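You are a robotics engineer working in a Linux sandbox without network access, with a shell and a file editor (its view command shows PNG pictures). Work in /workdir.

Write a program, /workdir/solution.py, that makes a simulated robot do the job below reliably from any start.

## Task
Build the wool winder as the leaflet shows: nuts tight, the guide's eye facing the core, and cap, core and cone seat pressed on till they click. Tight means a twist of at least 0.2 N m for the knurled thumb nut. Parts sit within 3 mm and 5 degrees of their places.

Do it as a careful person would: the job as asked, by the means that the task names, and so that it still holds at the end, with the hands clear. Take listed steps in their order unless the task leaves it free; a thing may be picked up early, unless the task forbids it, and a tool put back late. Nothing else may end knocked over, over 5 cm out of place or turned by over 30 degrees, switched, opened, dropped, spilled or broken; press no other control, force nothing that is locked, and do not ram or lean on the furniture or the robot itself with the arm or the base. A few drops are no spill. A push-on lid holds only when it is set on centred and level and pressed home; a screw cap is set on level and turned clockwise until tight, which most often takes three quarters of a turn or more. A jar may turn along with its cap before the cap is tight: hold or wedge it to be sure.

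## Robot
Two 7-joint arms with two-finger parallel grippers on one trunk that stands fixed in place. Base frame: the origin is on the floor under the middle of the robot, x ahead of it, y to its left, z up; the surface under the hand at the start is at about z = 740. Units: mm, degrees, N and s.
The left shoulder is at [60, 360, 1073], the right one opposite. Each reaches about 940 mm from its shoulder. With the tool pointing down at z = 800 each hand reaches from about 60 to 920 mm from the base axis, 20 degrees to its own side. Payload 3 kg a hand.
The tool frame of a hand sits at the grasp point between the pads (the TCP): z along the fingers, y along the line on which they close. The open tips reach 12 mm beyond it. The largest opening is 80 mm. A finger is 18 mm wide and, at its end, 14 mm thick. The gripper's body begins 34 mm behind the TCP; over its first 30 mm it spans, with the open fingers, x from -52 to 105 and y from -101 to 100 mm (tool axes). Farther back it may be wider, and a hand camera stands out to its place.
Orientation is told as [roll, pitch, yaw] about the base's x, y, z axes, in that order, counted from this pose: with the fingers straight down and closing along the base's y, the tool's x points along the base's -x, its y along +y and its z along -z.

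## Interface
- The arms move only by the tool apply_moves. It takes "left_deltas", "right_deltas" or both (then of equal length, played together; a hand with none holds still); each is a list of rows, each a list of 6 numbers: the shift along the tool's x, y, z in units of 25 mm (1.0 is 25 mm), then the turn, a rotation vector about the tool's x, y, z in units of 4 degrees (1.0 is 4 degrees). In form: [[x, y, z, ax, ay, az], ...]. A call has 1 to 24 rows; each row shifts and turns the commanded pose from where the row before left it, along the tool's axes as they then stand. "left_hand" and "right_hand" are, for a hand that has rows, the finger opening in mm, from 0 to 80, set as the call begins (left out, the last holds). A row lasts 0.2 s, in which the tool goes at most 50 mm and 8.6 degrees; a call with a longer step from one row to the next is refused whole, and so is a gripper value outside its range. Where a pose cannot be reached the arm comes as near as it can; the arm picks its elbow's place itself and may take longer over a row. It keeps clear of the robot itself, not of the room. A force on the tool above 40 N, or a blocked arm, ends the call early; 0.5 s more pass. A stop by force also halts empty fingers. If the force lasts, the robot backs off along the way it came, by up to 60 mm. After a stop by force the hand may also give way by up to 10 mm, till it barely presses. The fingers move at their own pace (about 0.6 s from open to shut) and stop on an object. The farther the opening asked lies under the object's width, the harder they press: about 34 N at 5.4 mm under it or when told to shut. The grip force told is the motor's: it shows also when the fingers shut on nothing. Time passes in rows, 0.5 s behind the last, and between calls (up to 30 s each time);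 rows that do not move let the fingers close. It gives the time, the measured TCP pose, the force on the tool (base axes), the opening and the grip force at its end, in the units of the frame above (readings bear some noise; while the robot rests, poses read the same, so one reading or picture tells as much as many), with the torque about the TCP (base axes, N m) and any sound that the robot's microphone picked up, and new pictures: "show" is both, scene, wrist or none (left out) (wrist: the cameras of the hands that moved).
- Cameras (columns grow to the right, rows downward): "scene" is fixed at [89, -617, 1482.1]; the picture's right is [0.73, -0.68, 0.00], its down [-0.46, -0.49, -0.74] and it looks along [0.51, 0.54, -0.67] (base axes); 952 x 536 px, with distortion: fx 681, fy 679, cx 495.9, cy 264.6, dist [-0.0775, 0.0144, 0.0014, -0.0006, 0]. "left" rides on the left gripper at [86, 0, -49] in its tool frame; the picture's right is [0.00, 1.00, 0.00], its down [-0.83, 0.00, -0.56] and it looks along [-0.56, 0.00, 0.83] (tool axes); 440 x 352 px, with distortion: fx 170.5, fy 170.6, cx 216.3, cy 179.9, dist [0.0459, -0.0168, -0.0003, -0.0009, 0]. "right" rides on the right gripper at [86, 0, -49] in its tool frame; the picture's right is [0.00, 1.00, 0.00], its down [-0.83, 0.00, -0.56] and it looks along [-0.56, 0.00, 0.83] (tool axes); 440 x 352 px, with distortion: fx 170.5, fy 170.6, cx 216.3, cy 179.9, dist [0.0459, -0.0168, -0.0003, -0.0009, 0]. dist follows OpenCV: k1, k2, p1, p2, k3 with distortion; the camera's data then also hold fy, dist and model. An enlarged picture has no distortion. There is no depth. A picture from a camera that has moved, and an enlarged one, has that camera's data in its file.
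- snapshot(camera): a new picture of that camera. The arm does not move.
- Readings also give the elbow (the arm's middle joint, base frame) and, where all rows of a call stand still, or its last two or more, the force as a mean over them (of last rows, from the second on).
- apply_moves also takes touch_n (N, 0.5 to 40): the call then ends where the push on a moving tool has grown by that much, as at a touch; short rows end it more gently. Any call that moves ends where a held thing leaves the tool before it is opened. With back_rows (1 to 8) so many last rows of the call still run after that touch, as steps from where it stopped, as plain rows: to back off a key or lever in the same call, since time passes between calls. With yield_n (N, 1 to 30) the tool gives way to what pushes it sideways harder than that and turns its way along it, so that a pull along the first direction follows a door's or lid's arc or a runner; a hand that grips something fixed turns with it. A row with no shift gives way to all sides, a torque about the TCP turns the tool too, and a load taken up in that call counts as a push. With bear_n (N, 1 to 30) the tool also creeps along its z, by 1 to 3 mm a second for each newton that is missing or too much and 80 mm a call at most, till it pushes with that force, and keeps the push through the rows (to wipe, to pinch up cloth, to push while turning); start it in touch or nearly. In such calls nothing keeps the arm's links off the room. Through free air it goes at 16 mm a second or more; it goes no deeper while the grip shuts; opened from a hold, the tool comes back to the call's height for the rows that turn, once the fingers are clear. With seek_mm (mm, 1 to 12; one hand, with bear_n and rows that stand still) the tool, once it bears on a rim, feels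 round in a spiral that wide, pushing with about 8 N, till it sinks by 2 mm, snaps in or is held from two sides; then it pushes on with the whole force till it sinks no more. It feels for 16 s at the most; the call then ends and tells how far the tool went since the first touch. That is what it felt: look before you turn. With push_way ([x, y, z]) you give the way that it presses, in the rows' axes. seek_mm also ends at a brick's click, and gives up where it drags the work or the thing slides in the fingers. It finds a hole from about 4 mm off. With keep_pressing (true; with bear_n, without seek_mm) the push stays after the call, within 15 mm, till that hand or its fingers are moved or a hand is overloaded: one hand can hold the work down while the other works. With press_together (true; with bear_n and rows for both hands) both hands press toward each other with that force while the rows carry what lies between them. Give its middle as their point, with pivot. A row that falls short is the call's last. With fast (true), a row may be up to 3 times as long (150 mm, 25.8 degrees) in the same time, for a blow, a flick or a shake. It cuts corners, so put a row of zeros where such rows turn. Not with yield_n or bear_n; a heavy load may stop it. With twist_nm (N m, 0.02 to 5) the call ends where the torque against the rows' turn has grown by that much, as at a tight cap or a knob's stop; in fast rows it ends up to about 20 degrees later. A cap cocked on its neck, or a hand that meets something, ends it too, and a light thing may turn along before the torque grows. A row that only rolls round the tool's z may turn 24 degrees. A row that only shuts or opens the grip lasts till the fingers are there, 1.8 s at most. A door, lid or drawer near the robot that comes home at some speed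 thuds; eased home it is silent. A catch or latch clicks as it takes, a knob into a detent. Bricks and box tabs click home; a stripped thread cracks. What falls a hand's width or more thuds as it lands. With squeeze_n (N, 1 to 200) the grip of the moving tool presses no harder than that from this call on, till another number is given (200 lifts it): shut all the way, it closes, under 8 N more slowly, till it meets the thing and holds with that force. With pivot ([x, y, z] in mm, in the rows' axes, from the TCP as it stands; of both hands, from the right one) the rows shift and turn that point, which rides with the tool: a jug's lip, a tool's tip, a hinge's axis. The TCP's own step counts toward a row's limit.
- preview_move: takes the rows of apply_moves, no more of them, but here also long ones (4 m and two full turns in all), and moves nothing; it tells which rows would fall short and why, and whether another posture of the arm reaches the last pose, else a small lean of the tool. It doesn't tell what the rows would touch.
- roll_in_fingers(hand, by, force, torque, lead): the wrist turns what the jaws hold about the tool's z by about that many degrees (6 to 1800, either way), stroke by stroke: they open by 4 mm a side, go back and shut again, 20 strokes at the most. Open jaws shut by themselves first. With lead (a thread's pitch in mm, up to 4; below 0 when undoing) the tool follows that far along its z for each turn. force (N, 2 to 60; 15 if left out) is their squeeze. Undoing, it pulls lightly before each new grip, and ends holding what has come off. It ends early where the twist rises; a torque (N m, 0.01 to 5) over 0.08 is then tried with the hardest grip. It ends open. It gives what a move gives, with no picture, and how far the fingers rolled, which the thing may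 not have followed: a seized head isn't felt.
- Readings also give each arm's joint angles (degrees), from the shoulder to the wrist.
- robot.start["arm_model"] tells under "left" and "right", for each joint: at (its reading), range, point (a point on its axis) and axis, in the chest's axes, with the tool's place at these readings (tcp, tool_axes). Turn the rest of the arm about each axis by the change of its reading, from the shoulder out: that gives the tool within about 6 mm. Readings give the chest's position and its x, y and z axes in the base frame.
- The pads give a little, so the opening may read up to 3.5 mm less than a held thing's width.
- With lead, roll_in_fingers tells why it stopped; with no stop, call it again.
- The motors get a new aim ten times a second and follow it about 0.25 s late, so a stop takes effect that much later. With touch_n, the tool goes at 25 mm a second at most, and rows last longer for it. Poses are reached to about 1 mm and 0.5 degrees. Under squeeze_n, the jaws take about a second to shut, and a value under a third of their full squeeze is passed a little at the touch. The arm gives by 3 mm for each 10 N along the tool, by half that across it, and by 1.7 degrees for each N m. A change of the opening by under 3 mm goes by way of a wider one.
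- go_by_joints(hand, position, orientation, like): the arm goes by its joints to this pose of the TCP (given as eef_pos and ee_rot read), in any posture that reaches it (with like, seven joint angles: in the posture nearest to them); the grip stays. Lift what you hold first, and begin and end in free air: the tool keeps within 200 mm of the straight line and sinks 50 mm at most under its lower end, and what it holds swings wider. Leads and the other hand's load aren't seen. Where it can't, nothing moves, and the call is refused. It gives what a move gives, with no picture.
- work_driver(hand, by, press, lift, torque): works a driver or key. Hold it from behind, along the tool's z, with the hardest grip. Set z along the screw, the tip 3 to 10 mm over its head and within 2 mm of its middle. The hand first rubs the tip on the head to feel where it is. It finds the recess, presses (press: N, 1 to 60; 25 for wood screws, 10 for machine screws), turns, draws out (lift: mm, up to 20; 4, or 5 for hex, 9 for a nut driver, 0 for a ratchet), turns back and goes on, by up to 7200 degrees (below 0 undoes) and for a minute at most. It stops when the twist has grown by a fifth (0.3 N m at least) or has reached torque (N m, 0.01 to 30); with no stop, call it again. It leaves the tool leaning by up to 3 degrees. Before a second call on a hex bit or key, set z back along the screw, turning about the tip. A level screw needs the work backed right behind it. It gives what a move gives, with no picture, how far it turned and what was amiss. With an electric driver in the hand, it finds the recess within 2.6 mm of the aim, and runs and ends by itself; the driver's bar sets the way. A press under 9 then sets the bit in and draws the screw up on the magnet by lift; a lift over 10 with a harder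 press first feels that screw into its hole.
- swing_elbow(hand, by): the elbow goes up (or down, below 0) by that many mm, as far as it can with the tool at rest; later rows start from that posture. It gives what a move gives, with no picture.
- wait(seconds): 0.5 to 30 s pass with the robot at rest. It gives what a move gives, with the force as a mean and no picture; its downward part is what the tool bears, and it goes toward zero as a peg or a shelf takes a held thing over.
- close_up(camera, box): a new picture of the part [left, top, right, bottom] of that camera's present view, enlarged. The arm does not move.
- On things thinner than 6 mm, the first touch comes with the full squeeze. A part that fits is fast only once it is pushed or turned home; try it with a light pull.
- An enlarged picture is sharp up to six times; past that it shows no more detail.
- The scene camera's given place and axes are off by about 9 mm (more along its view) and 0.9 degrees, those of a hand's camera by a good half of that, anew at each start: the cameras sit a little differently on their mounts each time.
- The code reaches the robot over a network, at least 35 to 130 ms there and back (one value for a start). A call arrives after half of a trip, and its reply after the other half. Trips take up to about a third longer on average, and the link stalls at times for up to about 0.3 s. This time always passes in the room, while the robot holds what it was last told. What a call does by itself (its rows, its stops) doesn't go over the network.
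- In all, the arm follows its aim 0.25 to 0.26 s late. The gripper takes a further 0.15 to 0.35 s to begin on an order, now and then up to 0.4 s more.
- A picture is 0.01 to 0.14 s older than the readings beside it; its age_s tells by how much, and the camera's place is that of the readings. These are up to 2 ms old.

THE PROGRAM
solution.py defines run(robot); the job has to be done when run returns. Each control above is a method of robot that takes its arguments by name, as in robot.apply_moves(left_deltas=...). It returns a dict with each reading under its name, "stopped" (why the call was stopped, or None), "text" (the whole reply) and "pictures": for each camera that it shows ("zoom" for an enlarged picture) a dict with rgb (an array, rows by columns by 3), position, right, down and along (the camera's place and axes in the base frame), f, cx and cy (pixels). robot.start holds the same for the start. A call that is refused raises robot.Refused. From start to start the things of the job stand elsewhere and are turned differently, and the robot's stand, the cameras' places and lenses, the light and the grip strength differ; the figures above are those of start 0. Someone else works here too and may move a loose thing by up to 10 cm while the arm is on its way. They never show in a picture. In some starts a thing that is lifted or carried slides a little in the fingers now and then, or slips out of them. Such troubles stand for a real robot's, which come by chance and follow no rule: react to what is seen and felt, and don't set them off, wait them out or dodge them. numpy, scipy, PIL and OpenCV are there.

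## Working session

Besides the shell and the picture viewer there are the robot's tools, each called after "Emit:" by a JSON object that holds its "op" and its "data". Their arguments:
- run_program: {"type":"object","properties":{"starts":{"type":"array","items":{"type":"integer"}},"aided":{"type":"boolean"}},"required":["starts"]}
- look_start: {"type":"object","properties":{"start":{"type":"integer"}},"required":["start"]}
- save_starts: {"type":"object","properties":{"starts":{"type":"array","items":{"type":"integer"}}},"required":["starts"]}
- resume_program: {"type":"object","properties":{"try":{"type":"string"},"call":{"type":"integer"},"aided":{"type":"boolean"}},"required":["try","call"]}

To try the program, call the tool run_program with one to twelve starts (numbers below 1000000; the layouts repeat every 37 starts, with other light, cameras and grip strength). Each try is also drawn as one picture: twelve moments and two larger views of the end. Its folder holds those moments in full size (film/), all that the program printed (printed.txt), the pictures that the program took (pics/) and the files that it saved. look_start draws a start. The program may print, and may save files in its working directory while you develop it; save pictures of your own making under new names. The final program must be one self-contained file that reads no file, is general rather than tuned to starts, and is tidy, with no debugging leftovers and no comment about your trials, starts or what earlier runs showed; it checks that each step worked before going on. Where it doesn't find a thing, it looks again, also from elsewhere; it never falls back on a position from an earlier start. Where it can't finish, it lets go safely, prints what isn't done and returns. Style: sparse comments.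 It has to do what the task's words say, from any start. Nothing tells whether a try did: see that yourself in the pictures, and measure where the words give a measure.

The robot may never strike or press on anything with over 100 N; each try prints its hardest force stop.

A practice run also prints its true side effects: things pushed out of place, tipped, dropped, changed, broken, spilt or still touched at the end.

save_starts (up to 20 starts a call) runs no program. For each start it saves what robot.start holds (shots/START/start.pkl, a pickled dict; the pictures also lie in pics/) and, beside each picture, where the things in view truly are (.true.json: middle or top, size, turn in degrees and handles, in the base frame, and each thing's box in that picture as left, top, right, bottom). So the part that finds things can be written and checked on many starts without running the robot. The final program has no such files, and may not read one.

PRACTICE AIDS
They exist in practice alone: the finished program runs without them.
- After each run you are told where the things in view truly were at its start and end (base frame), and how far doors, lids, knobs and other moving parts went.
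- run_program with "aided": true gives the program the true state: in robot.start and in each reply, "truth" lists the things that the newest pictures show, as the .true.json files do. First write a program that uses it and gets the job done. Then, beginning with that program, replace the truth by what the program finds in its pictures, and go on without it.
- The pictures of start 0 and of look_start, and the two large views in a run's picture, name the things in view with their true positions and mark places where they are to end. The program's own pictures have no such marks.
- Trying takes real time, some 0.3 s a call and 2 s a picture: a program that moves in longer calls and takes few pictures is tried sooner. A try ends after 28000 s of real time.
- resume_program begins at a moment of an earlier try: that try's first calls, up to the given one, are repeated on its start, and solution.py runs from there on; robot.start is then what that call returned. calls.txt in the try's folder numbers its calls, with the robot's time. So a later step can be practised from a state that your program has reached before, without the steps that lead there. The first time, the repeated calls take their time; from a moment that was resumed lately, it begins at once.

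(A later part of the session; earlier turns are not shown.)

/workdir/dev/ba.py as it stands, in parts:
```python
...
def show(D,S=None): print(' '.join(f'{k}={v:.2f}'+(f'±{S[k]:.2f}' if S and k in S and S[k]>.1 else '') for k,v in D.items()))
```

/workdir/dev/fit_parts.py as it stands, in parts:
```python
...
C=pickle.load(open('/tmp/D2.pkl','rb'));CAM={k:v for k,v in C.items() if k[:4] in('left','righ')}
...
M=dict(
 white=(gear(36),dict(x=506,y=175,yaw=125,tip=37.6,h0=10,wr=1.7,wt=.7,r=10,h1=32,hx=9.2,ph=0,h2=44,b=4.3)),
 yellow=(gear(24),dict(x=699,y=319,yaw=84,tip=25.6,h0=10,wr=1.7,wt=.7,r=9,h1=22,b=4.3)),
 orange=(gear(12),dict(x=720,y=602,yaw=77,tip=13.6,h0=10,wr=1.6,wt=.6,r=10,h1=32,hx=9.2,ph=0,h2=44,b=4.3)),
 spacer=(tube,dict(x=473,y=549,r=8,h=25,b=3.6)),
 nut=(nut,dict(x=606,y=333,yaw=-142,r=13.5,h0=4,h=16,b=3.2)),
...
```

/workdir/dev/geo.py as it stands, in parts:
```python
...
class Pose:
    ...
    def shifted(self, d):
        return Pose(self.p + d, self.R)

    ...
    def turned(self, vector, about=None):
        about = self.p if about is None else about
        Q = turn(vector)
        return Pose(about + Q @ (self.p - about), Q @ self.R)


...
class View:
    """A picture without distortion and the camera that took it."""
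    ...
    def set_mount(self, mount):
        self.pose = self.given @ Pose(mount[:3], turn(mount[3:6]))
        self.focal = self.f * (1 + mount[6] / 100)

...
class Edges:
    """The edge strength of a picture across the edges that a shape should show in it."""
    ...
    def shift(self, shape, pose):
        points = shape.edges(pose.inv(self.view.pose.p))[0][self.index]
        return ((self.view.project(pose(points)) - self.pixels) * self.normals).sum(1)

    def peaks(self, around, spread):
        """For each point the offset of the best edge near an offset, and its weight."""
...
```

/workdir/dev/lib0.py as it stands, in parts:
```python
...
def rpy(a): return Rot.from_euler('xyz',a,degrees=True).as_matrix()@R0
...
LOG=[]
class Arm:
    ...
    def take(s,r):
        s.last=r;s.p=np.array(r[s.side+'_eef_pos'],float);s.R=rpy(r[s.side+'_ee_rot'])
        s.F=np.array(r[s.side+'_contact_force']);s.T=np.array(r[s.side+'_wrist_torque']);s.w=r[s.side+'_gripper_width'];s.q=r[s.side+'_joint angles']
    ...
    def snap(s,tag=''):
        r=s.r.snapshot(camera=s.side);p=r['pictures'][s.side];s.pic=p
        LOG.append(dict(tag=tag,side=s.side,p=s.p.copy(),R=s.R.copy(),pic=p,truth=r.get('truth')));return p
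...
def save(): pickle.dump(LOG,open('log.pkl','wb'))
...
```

View /tmp/a.png

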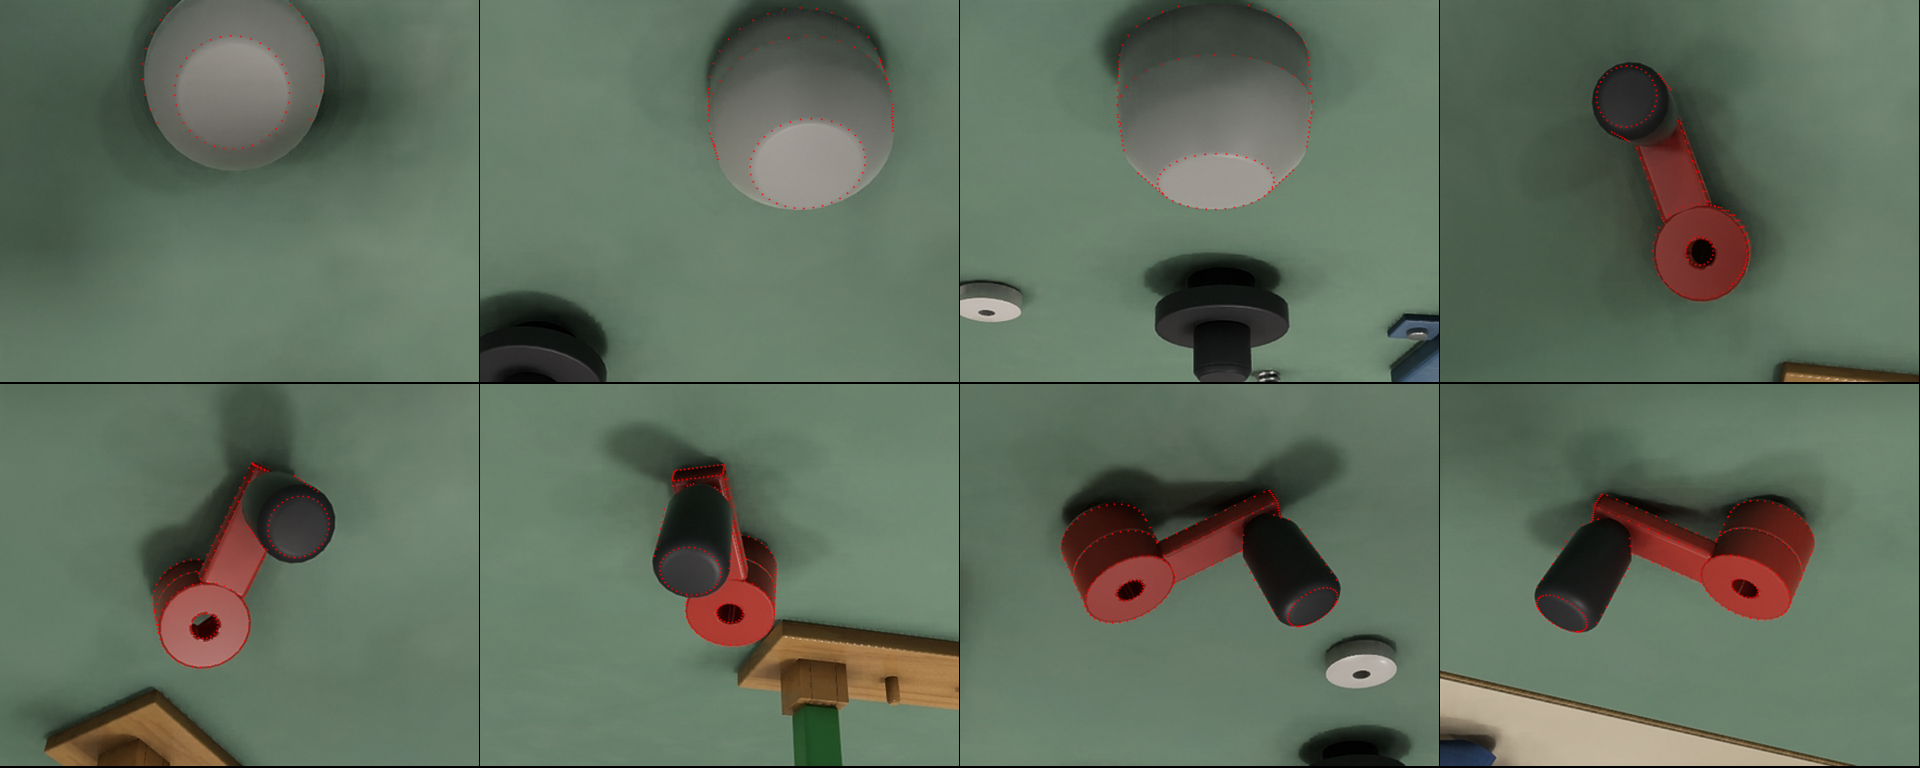

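```bash
cd /workdir/dev; cat > t.py <<'EOF'
from joint import *
M['cone'][1].update(x=464.1,y=-205,r=25.3,h0=16,r1=23.2,h1=27.3,r2=14.5,h=36.6)
M['crank'][1].update(x=748.37,y=-337.90,z=745.73,yaw=200.74,tilt=23.32,r=14.58,h=23.77,hm=12.39,b=4.30,l=52.06,w=7.57,a0=17.34,a1=22.99,rk0=5.47,rk=10.08,hk0=31.25,hk1=56.15,rk2=8.04,hk=57.75,k=44.95)
M['guide'][1].update(x=828.67,y=-288.68,a=7.5,b=7.5,ze=112.5,R=14,Ri=8.1)
M['base']=(FB.base,{k:v for k,v in C.items() if k not in CAM})
ents=L+FB.L
groups={n:(f,dict(g),[(View(e['pic']),e['side']) for e in ents if e['tag']==n]) for n,(f,g) in M.items()}
cam={s:np.array([CAM[f'{s}{i}'] for i in range(7)]) for s in('left','right')}
keys=[(n,k) for n,(f,g,V) in groups.items() for k in g if not(n=='base' and k=='z')]+[(s,i) for s in cam for i in range(7)]
keys+=[((n,j),i) for n,(f,g,V) in groups.items() for j in range(len(V)) for i in range(2)]
ix={k:i for i,k in enumerate(keys)};pv={}
for reach in(1.2,1,.8,.6,.6,.5,.5,.4,.4,.4):
    H=np.zeros((len(keys),)*2);b=np.zeros(len(keys));tot=0;ws=0
    for n,(f,g,V) in groups.items():
        sp=f(g);alt={k:f({**g,k:g[k]+.02}) for k in g if (n,k) in ix}
        for j,(v,s) in enumerate(V):
            m=cam[s].copy();m[:2]+=pv.setdefault((n,j),np.zeros(2));v.set_mount(m)
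            e=Edges(v,*sp,reach*2);cols=[ix[n,k] for k in alt];J=[e.shift(*a)/.02 for a in alt.values()]
            for i in range(7):
                mm=m.copy();mm[i]+=.02;v.set_mount(mm);J.append(e.shift(*sp)/.02);cols.append(ix[s,i])
            J+=J[-7:-5];cols+=[ix[(n,j),0],ix[(n,j),1]];J=np.array(J).T
            o,w=e.peaks(np.zeros(len(J)),max(reach*e.scale,1.2));w=w/(1+(o/max(reach*e.scale*.6,.7))**2)**2
            w=w*min(1,(2.5/e.scale)**2)
            H[np.ix_(cols,cols)]+=J.T@(J*w[:,None]);b[cols]+=J.T@(w*o);tot+=(w*(o/e.scale)**2).sum();ws+=w.sum()
    for k,i in ix.items():
        if isinstance(k[0],tuple):H[i,i]+=1/.12**2;b[i]-=pv[k[0]][k[1]]/.12**2
        else:H[i,i]+=.3
    d=np.linalg.solve(H,b)*1.4
    for (a,k),x in zip(keys,d):
        if isinstance(a,tuple):pv[a][k]+=x
        elif a in cam:cam[a][k]+=x
        else:groups[a][1][k]+=x
print(np.sqrt(tot/ws),cam,np.std(list(pv.values())))
for n,(f,g,V) in groups.items():print(n,end=': ');show(g)
pickle.dump((cam,{n:g for n,(f,g,V) in groups.items()}),open('joint.pkl','wb'))
EOF
time python3 t.py
```

```text
0.11897558384806943 {'left': array([ 5.37, -7.41, 10.52,  0.06, -0.11, -0.02, -0.39]), 'right': array([ 1.6 , -0.03, -0.41, -0.35, -0.01,  0.62, -0.01])} 0.10415211065729524
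white: x=506.37 y=175.04 yaw=124.88 tip=38.15 h0=10.52 wr=1.59 wt=0.85 r=11.02 h1=32.89 hx=9.48 ph=30.01 h2=44.77 b=4.04
yellow: x=699.24 y=319.49 yaw=84.07 tip=26.04 h0=10.65 wr=1.58 wt=0.82 r=9.04 h1=22.74 b=4.10
orange: x=720.26 y=602.58 yaw=76.53 tip=13.88 h0=10.31 wr=1.68 wt=0.79 r=11.08 h1=32.60 hx=9.37 ph=30.16 h2=44.70 b=4.14
spacer: x=473.61 y=549.40 r=8.01 h=25.38 b=3.48
nut: x=606.35 y=333.37 yaw=-142.43 r=13.69 h0=5.77 h=16.91 b=3.34
cover: x=788.76 y=464.21 yaw=-76.33 u0=-70.36 u1=167.16 w=26.29 z0=15.26 z1=21.11 s1=-55.06 B=60.89 C=97.52 s2=151.50 rs=3.48 rA=11.62 rB=4.45 rC=11.63
cone: x=464.80 y=-205.09 r=25.23 h0=15.32 r1=23.17 h1=26.59 r2=14.51 h=36.01
cap: x=531.89 y=-39.08 r=9.02 hm=8.97 h0=13.24 r1=5.04 h=16.21
platter: x=612.14 y=-175.32 r0=14.28 h0=12.66 r=27.15 h1=21.05 r1=11.58 h2=38.98 r2=9.30 h=41.75
disc: x=639.91 y=-269.69 r=14.16 h0=1.32 h1=8.01 h=9.24 b=3.58
spring: x=735.33 y=-126.27 r=6.59 h0=0.27 h=17.12 b=4.46
core: x=816.98 y=-16.85 r=26.14 h0=8.03 r1=17.02 h1=20.33 r2=14.54 h=81.07
crank: x=748.44 y=-337.66 z=745.44 yaw=201.37 tilt=23.47 r=14.52 h=24.04 hm=12.92 b=4.31 l=51.95 w=7.54 a0=17.58 a1=23.31 rk0=5.71 rk=10.06 hk0=32.31 hk1=56.50 rk2=8.09 hk=57.81 k=44.58
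guide: x=828.69 y=-288.71 yaw=-7.51 a=7.46 b=7.55 z0=26.73 z1=55.50 rr=2.39 ze=112.01 R=13.69 Ri=8.14
rack: x=829.24 y=-289.84 yaw=-7.31 a=30.36 v0=-21.17 v1=147.95 t=7.06 k=10.98 hk=25.11 r1=3.23 h1=20.56 p1=40.18 r2=3.65 h2=28.07 p2=81.15 ba=15.10 b0=122.34 b1=131.25 hb=23.56
base: x=672.76 y=202.22 yaw=-90.00 z=740.00 top=11.90 u0=-84.76 u1=267.50 v0=-95.36 v1=44.62 l0=-59.23 l1=45.97 lv0=-85.02 lv1=-62.52 s1=-55.26 B=61.13 C=97.96 s2=152.24 peg=233.13 tu=187.57 tv=-65.73 ku=97.96 kv=-70.80 kw=11.01 ki=5.39 kh=29.83 hs=59.62 hA=80.35 hB=45.96 hC=56.05 hp=25.48 ht=75.68 rs=2.98 ra=3.99 rp=5.05 rb=10.94 hb=23.90 rw=6.87 hw=13.77 rt=1.85 rat=2.99 rpt=3.76
real	0m33.041s
user	0m54.238s
sys	0m0.328s
```

```bash
cd /workdir/dev; sed -e "s/^keys=\[(n,k)/cam,G=pickle.load(open('joint.pkl','rb'))\nfor n in G:groups[n][1].update(G[n])\nkeys=[(n,k)/" -e "s/for reach in(1.2,1,.8,.6,.6,.5,.5,.4,.4,.4)/for reach in[.9]*8+[.6]*8+[.45]*6/" t.py > t2.py; sed -i "s/^    d=np.linalg.solve(H,b)\*1.4/    d=np.linalg.solve(H,b)*1.4;print(reach,cam['left'],cam['right'],round(groups['base'][1]['s2'],2),round(groups['cover'][1]['s2'],2)) if np.random.rand()<.4 else 0/" t2.py; time python3 t2.py
```

```text
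0.9 [ 5.29 -7.38 10.58  0.07 -0.1  -0.03 -0.34] [ 1.55 -0.02 -0.14 -0.35  0.    0.6  -0.04] 152.15 151.47
0.9 [ 5.29 -7.38 10.57  0.07 -0.1  -0.03 -0.34] [ 1.55 -0.02 -0.14 -0.35  0.    0.6  -0.04] 152.15 151.47
0.9 [ 5.29 -7.38 10.58  0.07 -0.1  -0.03 -0.34] [ 1.54 -0.03 -0.14 -0.35  0.    0.6  -0.04] 152.15 151.47
0.9 [ 5.29 -7.39 10.58  0.07 -0.09 -0.03 -0.34] [ 1.54 -0.03 -0.12 -0.35  0.    0.6  -0.05] 152.15 151.47
0.6 [ 5.3  -7.39 10.59  0.07 -0.1  -0.03 -0.34] [ 1.55 -0.03 -0.11 -0.35  0.    0.6  -0.05] 152.15 151.47
0.6 [ 5.31 -7.37 10.67  0.07 -0.1  -0.02 -0.4 ] [ 1.55 -0.05 -0.16 -0.35  0.    0.61 -0.05] 152.18 151.47
0.6 [ 5.31 -7.36 10.7   0.08 -0.1  -0.02 -0.42] [ 1.56 -0.05 -0.16 -0.35 -0.    0.61 -0.05] 152.18 151.48
0.6 [ 5.31 -7.36 10.69  0.08 -0.1  -0.02 -0.42] [ 1.56 -0.05 -0.2  -0.35 -0.    0.61 -0.04] 152.19 151.48
0.6 [ 5.31 -7.36 10.69  0.08 -0.1  -0.02 -0.42] [ 1.57 -0.05 -0.2  -0.35 -0.    0.61 -0.04] 152.19 151.48
0.6 [ 5.31 -7.35 10.69  0.08 -0.1  -0.02 -0.42] [ 1.57 -0.05 -0.21 -0.35 -0.    0.61 -0.04] 152.19 151.48
0.6 [ 5.31 -7.35 10.7   0.08 -0.1  -0.02 -0.42] [ 1.56 -0.05 -0.22 -0.35 -0.    0.61 -0.03] 152.19 151.48
0.45 [ 5.32 -7.35 10.71  0.08 -0.1  -0.02 -0.45] [ 1.58 -0.03 -0.29 -0.35 -0.    0.62 -0.03] 152.22 151.5
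0.45 [ 5.33 -7.35 10.7   0.08 -0.1  -0.01 -0.45] [ 1.59 -0.03 -0.29 -0.34 -0.01  0.62 -0.03] 152.22 151.5
0.11859422366454977 {'left': array([ 5.32, -7.35, 10.7 ,  0.08, -0.1 , -0.02, -0.45]), 'right': array([ 1.59, -0.03, -0.29, -0.34, -0.01,  0.62, -0.03])} 0.10769009270804074
white: x=506.38 y=175.03 yaw=124.88 tip=38.14 h0=10.52 wr=1.59 wt=0.85 r=11.02 h1=32.88 hx=9.48 ph=30.01 h2=44.76 b=4.04
yellow: x=699.25 y=319.48 yaw=84.07 tip=26.03 h0=10.65 wr=1.58 wt=0.82 r=9.05 h1=22.74 b=4.10
orange: x=720.27 y=602.57 yaw=76.51 tip=13.89 h0=10.31 wr=1.68 wt=0.78 r=11.07 h1=32.58 hx=9.37 ph=30.18 h2=44.68 b=4.13
spacer: x=473.62 y=549.39 r=8.01 h=25.38 b=3.47
nut: x=606.36 y=333.36 yaw=-142.43 r=13.69 h0=5.76 h=16.90 b=3.33
cover: x=788.84 y=464.19 yaw=-76.35 u0=-70.67 u1=167.14 w=26.27 z0=15.12 z1=21.03 s1=-55.04 B=60.89 C=97.52 s2=151.50 rs=3.49 rA=11.62 rB=4.45 rC=11.63
cone: x=464.79 y=-205.09 r=25.22 h0=15.31 r1=23.18 h1=26.57 r2=14.50 h=36.00
cap: x=531.89 y=-39.09 r=9.02 hm=8.96 h0=13.23 r1=5.03 h=16.19
platter: x=612.14 y=-175.32 r0=14.28 h0=12.64 r=27.14 h1=21.05 r1=11.57 h2=38.97 r2=9.28 h=41.73
disc: x=639.91 y=-269.69 r=14.15 h0=1.30 h1=8.00 h=9.23 b=3.58
spring: x=735.34 y=-126.28 r=6.59 h0=0.27 h=17.05 b=4.45
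core: x=816.98 y=-16.85 r=26.14 h0=8.03 r1=17.02 h1=20.33 r2=14.53 h=81.02
crank: x=748.46 y=-337.65 z=745.40 yaw=201.37 tilt=23.48 r=14.52 h=24.07 hm=12.95 b=4.32 l=51.94 w=7.54 a0=17.62 a1=23.34 rk0=5.70 rk=10.06 hk0=32.34 hk1=56.56 rk2=8.06 hk=57.84 k=44.58
guide: x=828.68 y=-288.73 yaw=-7.84 a=7.44 b=7.60 z0=26.67 z1=55.48 rr=2.39 ze=111.95 R=13.65 Ri=8.17
rack: x=829.19 y=-289.80 yaw=-7.33 a=30.35 v0=-21.00 v1=147.93 t=7.11 k=10.98 hk=25.12 r1=2.36 h1=19.83 p1=39.20 r2=3.67 h2=28.09 p2=81.11 ba=14.13 b0=121.95 b1=131.42 hb=24.34
base: x=672.77 y=202.20 yaw=-90.00 z=740.00 top=11.88 u0=-84.76 u1=267.46 v0=-95.34 v1=44.61 l0=-59.32 l1=45.95 lv0=-85.02 lv1=-62.52 s1=-55.27 B=61.12 C=97.95 s2=152.22 peg=233.09 tu=187.55 tv=-65.72 ku=97.95 kv=-70.79 kw=11.01 ki=5.39 kh=29.81 hs=59.60 hA=80.32 hB=45.93 hC=56.02 hp=25.46 ht=75.66 rs=2.98 ra=3.99 rp=5.05 rb=10.93 hb=23.88 rw=6.87 hw=13.74 rt=1.85 rat=2.99 rpt=3.76
real	1m27.906s
user	2m21.068s
sys	0m0.412s
```

```bash
cd /workdir/dev; python3 - <<'EOF'
s=open('t2.py').read()
s=s.replace("for i in range(7)]\nkeys+=","for i in range(13)]\nkeys+=")
s=s.replace("for n in G:groups[n][1].update(G[n])","""for n in G:groups[n][1].update(G[n])
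cam={s:np.r_[c,np.zeros(13-len(c))] for s,c in cam.items()}
def sm(v,m):
    if not hasattr(v,'g0'):v.g0=v.given
    v.given=v.g0.turned(m[10:13]*.1,np.array([670,80,760.])).shifted(m[7:10]);v.set_mount(m[:7])
""")
s=s.replace("v.set_mount(mm)","sm(v,mm)").replace("v.set_mount(m)\n","sm(v,m)\n").replace("            for i in range(7):\n","            for i in range(13):\n").replace("J[-7:-5]","J[-13:-11]")
s=s.replace("        else:H[i,i]+=.3","        elif k[0] in cam and k[1]>6:H[i,i]+=1;b[i]-=cam[k[0]][k[1]]\n        else:H[i,i]+=.3")
s=s.replace("[.9]*8+[.6]*8+[.45]*6","[.9]*4+[.6]*3+[.45]*3").replace("open('joint.pkl','wb')","open('joint2.pkl','wb')")
open('t3.py','w').write(s)
EOF
python3 t3.py | tail -19
```

```text
0.6 [ 5.35 -7.05 11.47  0.06 -0.07 -0.04 -0.14 -0.24 -0.31 -0.92 -0.19  0.52  0.21] [ 1.26 -0.29  1.84 -0.36  0.06  0.56 -0.1   0.23  0.3  -0.28 -0.63  0.3  -0.21] 151.11 150.81
0.45 [ 5.35 -7.04 11.52  0.06 -0.07 -0.04 -0.16 -0.23 -0.31 -0.91 -0.18  0.52  0.23] [ 1.27 -0.27  1.83 -0.35  0.05  0.56 -0.1   0.23  0.3  -0.29 -0.62  0.31 -0.23] 151.11 150.81
0.11545223309940426 {'left': array([ 5.35, -7.04, 11.52,  0.06, -0.07, -0.04, -0.16, -0.23, -0.3 , -0.91, -0.17,  0.51,  0.24]), 'right': array([ 1.27, -0.26,  1.83, -0.35,  0.05,  0.56, -0.11,  0.24,  0.31, -0.29, -0.61,  0.3 , -0.24])} 0.08491742443165486
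white: x=506.28 y=174.77 yaw=124.95 tip=37.82 h0=10.15 wr=1.58 wt=0.85 r=10.93 h1=32.36 hx=9.39 ph=29.96 h2=44.16 b=4.01
yellow: x=699.07 y=319.31 yaw=84.14 tip=25.80 h0=10.01 wr=1.57 wt=0.82 r=8.97 h1=22.02 b=4.06
orange: x=719.92 y=602.48 yaw=76.56 tip=13.78 h0=9.59 wr=1.67 wt=0.77 r=10.98 h1=31.73 hx=9.30 ph=30.18 h2=43.76 b=4.10
spacer: x=473.20 y=549.19 r=7.96 h=24.97 b=3.43
nut: x=606.20 y=333.15 yaw=-142.33 r=13.57 h0=5.19 h=16.27 b=3.30
cover: x=788.87 y=463.88 yaw=-76.29 u0=-70.35 u1=166.38 w=26.11 z0=14.01 z1=19.88 s1=-54.80 B=60.56 C=97.09 s2=150.81 rs=3.46 rA=11.57 rB=4.44 rC=11.57
cone: x=465.20 y=-204.81 r=25.02 h0=15.20 r1=23.00 h1=26.43 r2=14.43 h=35.74
cap: x=531.92 y=-38.87 r=8.94 hm=8.85 h0=13.03 r1=4.99 h=15.98
platter: x=612.26 y=-175.07 r0=14.25 h0=12.47 r=26.91 h1=20.83 r1=11.46 h2=38.59 r2=9.24 h=41.36
disc: x=639.95 y=-269.47 r=14.03 h0=1.20 h1=7.85 h=9.07 b=3.55
spring: x=735.56 y=-126.05 r=6.56 h0=-0.02 h=16.63 b=4.51
core: x=817.05 y=-16.70 r=25.96 h0=7.91 r1=16.89 h1=20.13 r2=14.44 h=80.37
crank: x=748.30 y=-337.47 z=745.40 yaw=201.40 tilt=23.44 r=14.42 h=23.89 hm=12.86 b=4.29 l=51.57 w=7.50 a0=17.50 a1=23.17 rk0=5.64 rk=9.96 hk0=32.04 hk1=56.09 rk2=8.01 hk=57.44 k=44.24
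guide: x=828.80 y=-288.41 yaw=-7.65 a=7.41 b=7.49 z0=26.69 z1=55.30 rr=2.38 ze=111.45 R=13.58 Ri=8.12
rack: x=829.30 y=-289.11 yaw=-7.24 a=30.14 v0=-20.25 v1=146.92 t=7.00 k=10.90 hk=24.94 r1=2.35 h1=19.68 p1=38.88 r2=3.64 h2=27.82 p2=80.53 ba=14.01 b0=121.07 b1=130.51 hb=24.04
base: x=672.52 y=201.23 yaw=-89.94 z=740.00 top=11.50 u0=-83.95 u1=265.56 v0=-94.68 v1=44.26 l0=-58.79 l1=45.62 lv0=-84.39 lv1=-62.06 s1=-54.86 B=60.69 C=97.25 s2=151.11 peg=231.43 tu=186.21 tv=-65.23 ku=97.23 kv=-70.27 kw=10.92 ki=5.35 kh=29.34 hs=58.90 hA=79.46 hB=45.29 hC=55.34 hp=25.01 ht=74.88 rs=2.96 ra=3.96 rp=5.01 rb=10.86 hb=23.44 rw=6.81 hw=13.32 rt=1.84 rat=2.96 rpt=3.73
```

```bash
cd /workdir; cat dev/lib0.py > solution.py; cat >> solution.py <<'EOF'
def run(robot):
    L=Arm(robot,'left');Rr=Arm(robot,'right')
    t0=time.time()
    for cam,pitch,rows in(((560,290,1130),24,(60,236)),((600,290,1080),0,(60,236))):
        R=rpy([0,pitch,0]);rs={}
        for A,s in((L,1),(Rr,-1)):
            p=np.array(cam)*[1,s,1]-R@np.array([86,0,-49.]);rs[A.side+'_deltas']=A.rows(p,R,n=8);A.cp=p;A.cR=R
        r=robot.apply_moves(**rs);print(r['stopped'],'reach' in r['text'])
        for A in(L,Rr):
            A.take(r)
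            for x in((10,218) if pitch else (20,200)):
                q=robot.close_up(camera=A.side,box=[x,rows[0],x+220,rows[1]])
                LOG.append(dict(tag='survey',side=A.side,p=A.p,R=A.R,pic=q['pictures']['zoom'],truth=q.get('truth')))
    L.snap('far');Rr.snap('far')
    print(time.time()-t0,time.strftime('%X'))
    save()
    if abs(robot.start['left_eef_pos'][0]-550.1)<.2:
        for A,s in((L,1),(Rr,-1)):
          for y in(360,0):
            for yaw,tilt in((0,0),(0,25),(-170,45)):
                a=np.arctan2(s*(y-360),760);R=Rot.from_euler('z',a).as_matrix()@Rot.from_euler('y',-tilt,degrees=True).as_matrix()@rpy([0,0,yaw*s])
                p=np.array([60+900*np.cos(a),360*s+900*np.sin(a),755])
                if yaw: 
                    Rm=rpy([0,0,-90*s]);rows=A.rows(A.cp,Rm,n=1)+A.rows(p,R,n=1,frm=(A.cp,Rm))
                else: rows=A.rows(p,R,n=1)
                mid=p-np.array([np.cos(a),np.sin(a),0])*180
                rows=(A.rows(A.cp,Rm,n=1)+A.rows(mid,R,n=1,frm=(A.cp,Rm)) if yaw else A.rows(mid,R,n=1))+A.rows(p,R,n=18,frm=(mid,R))
                print(A.side,y,yaw,tilt,len(rows),robot.preview_move(**{A.side+'_deltas':rows})['text'][:260])
EOF
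```

```text
(no output)
```

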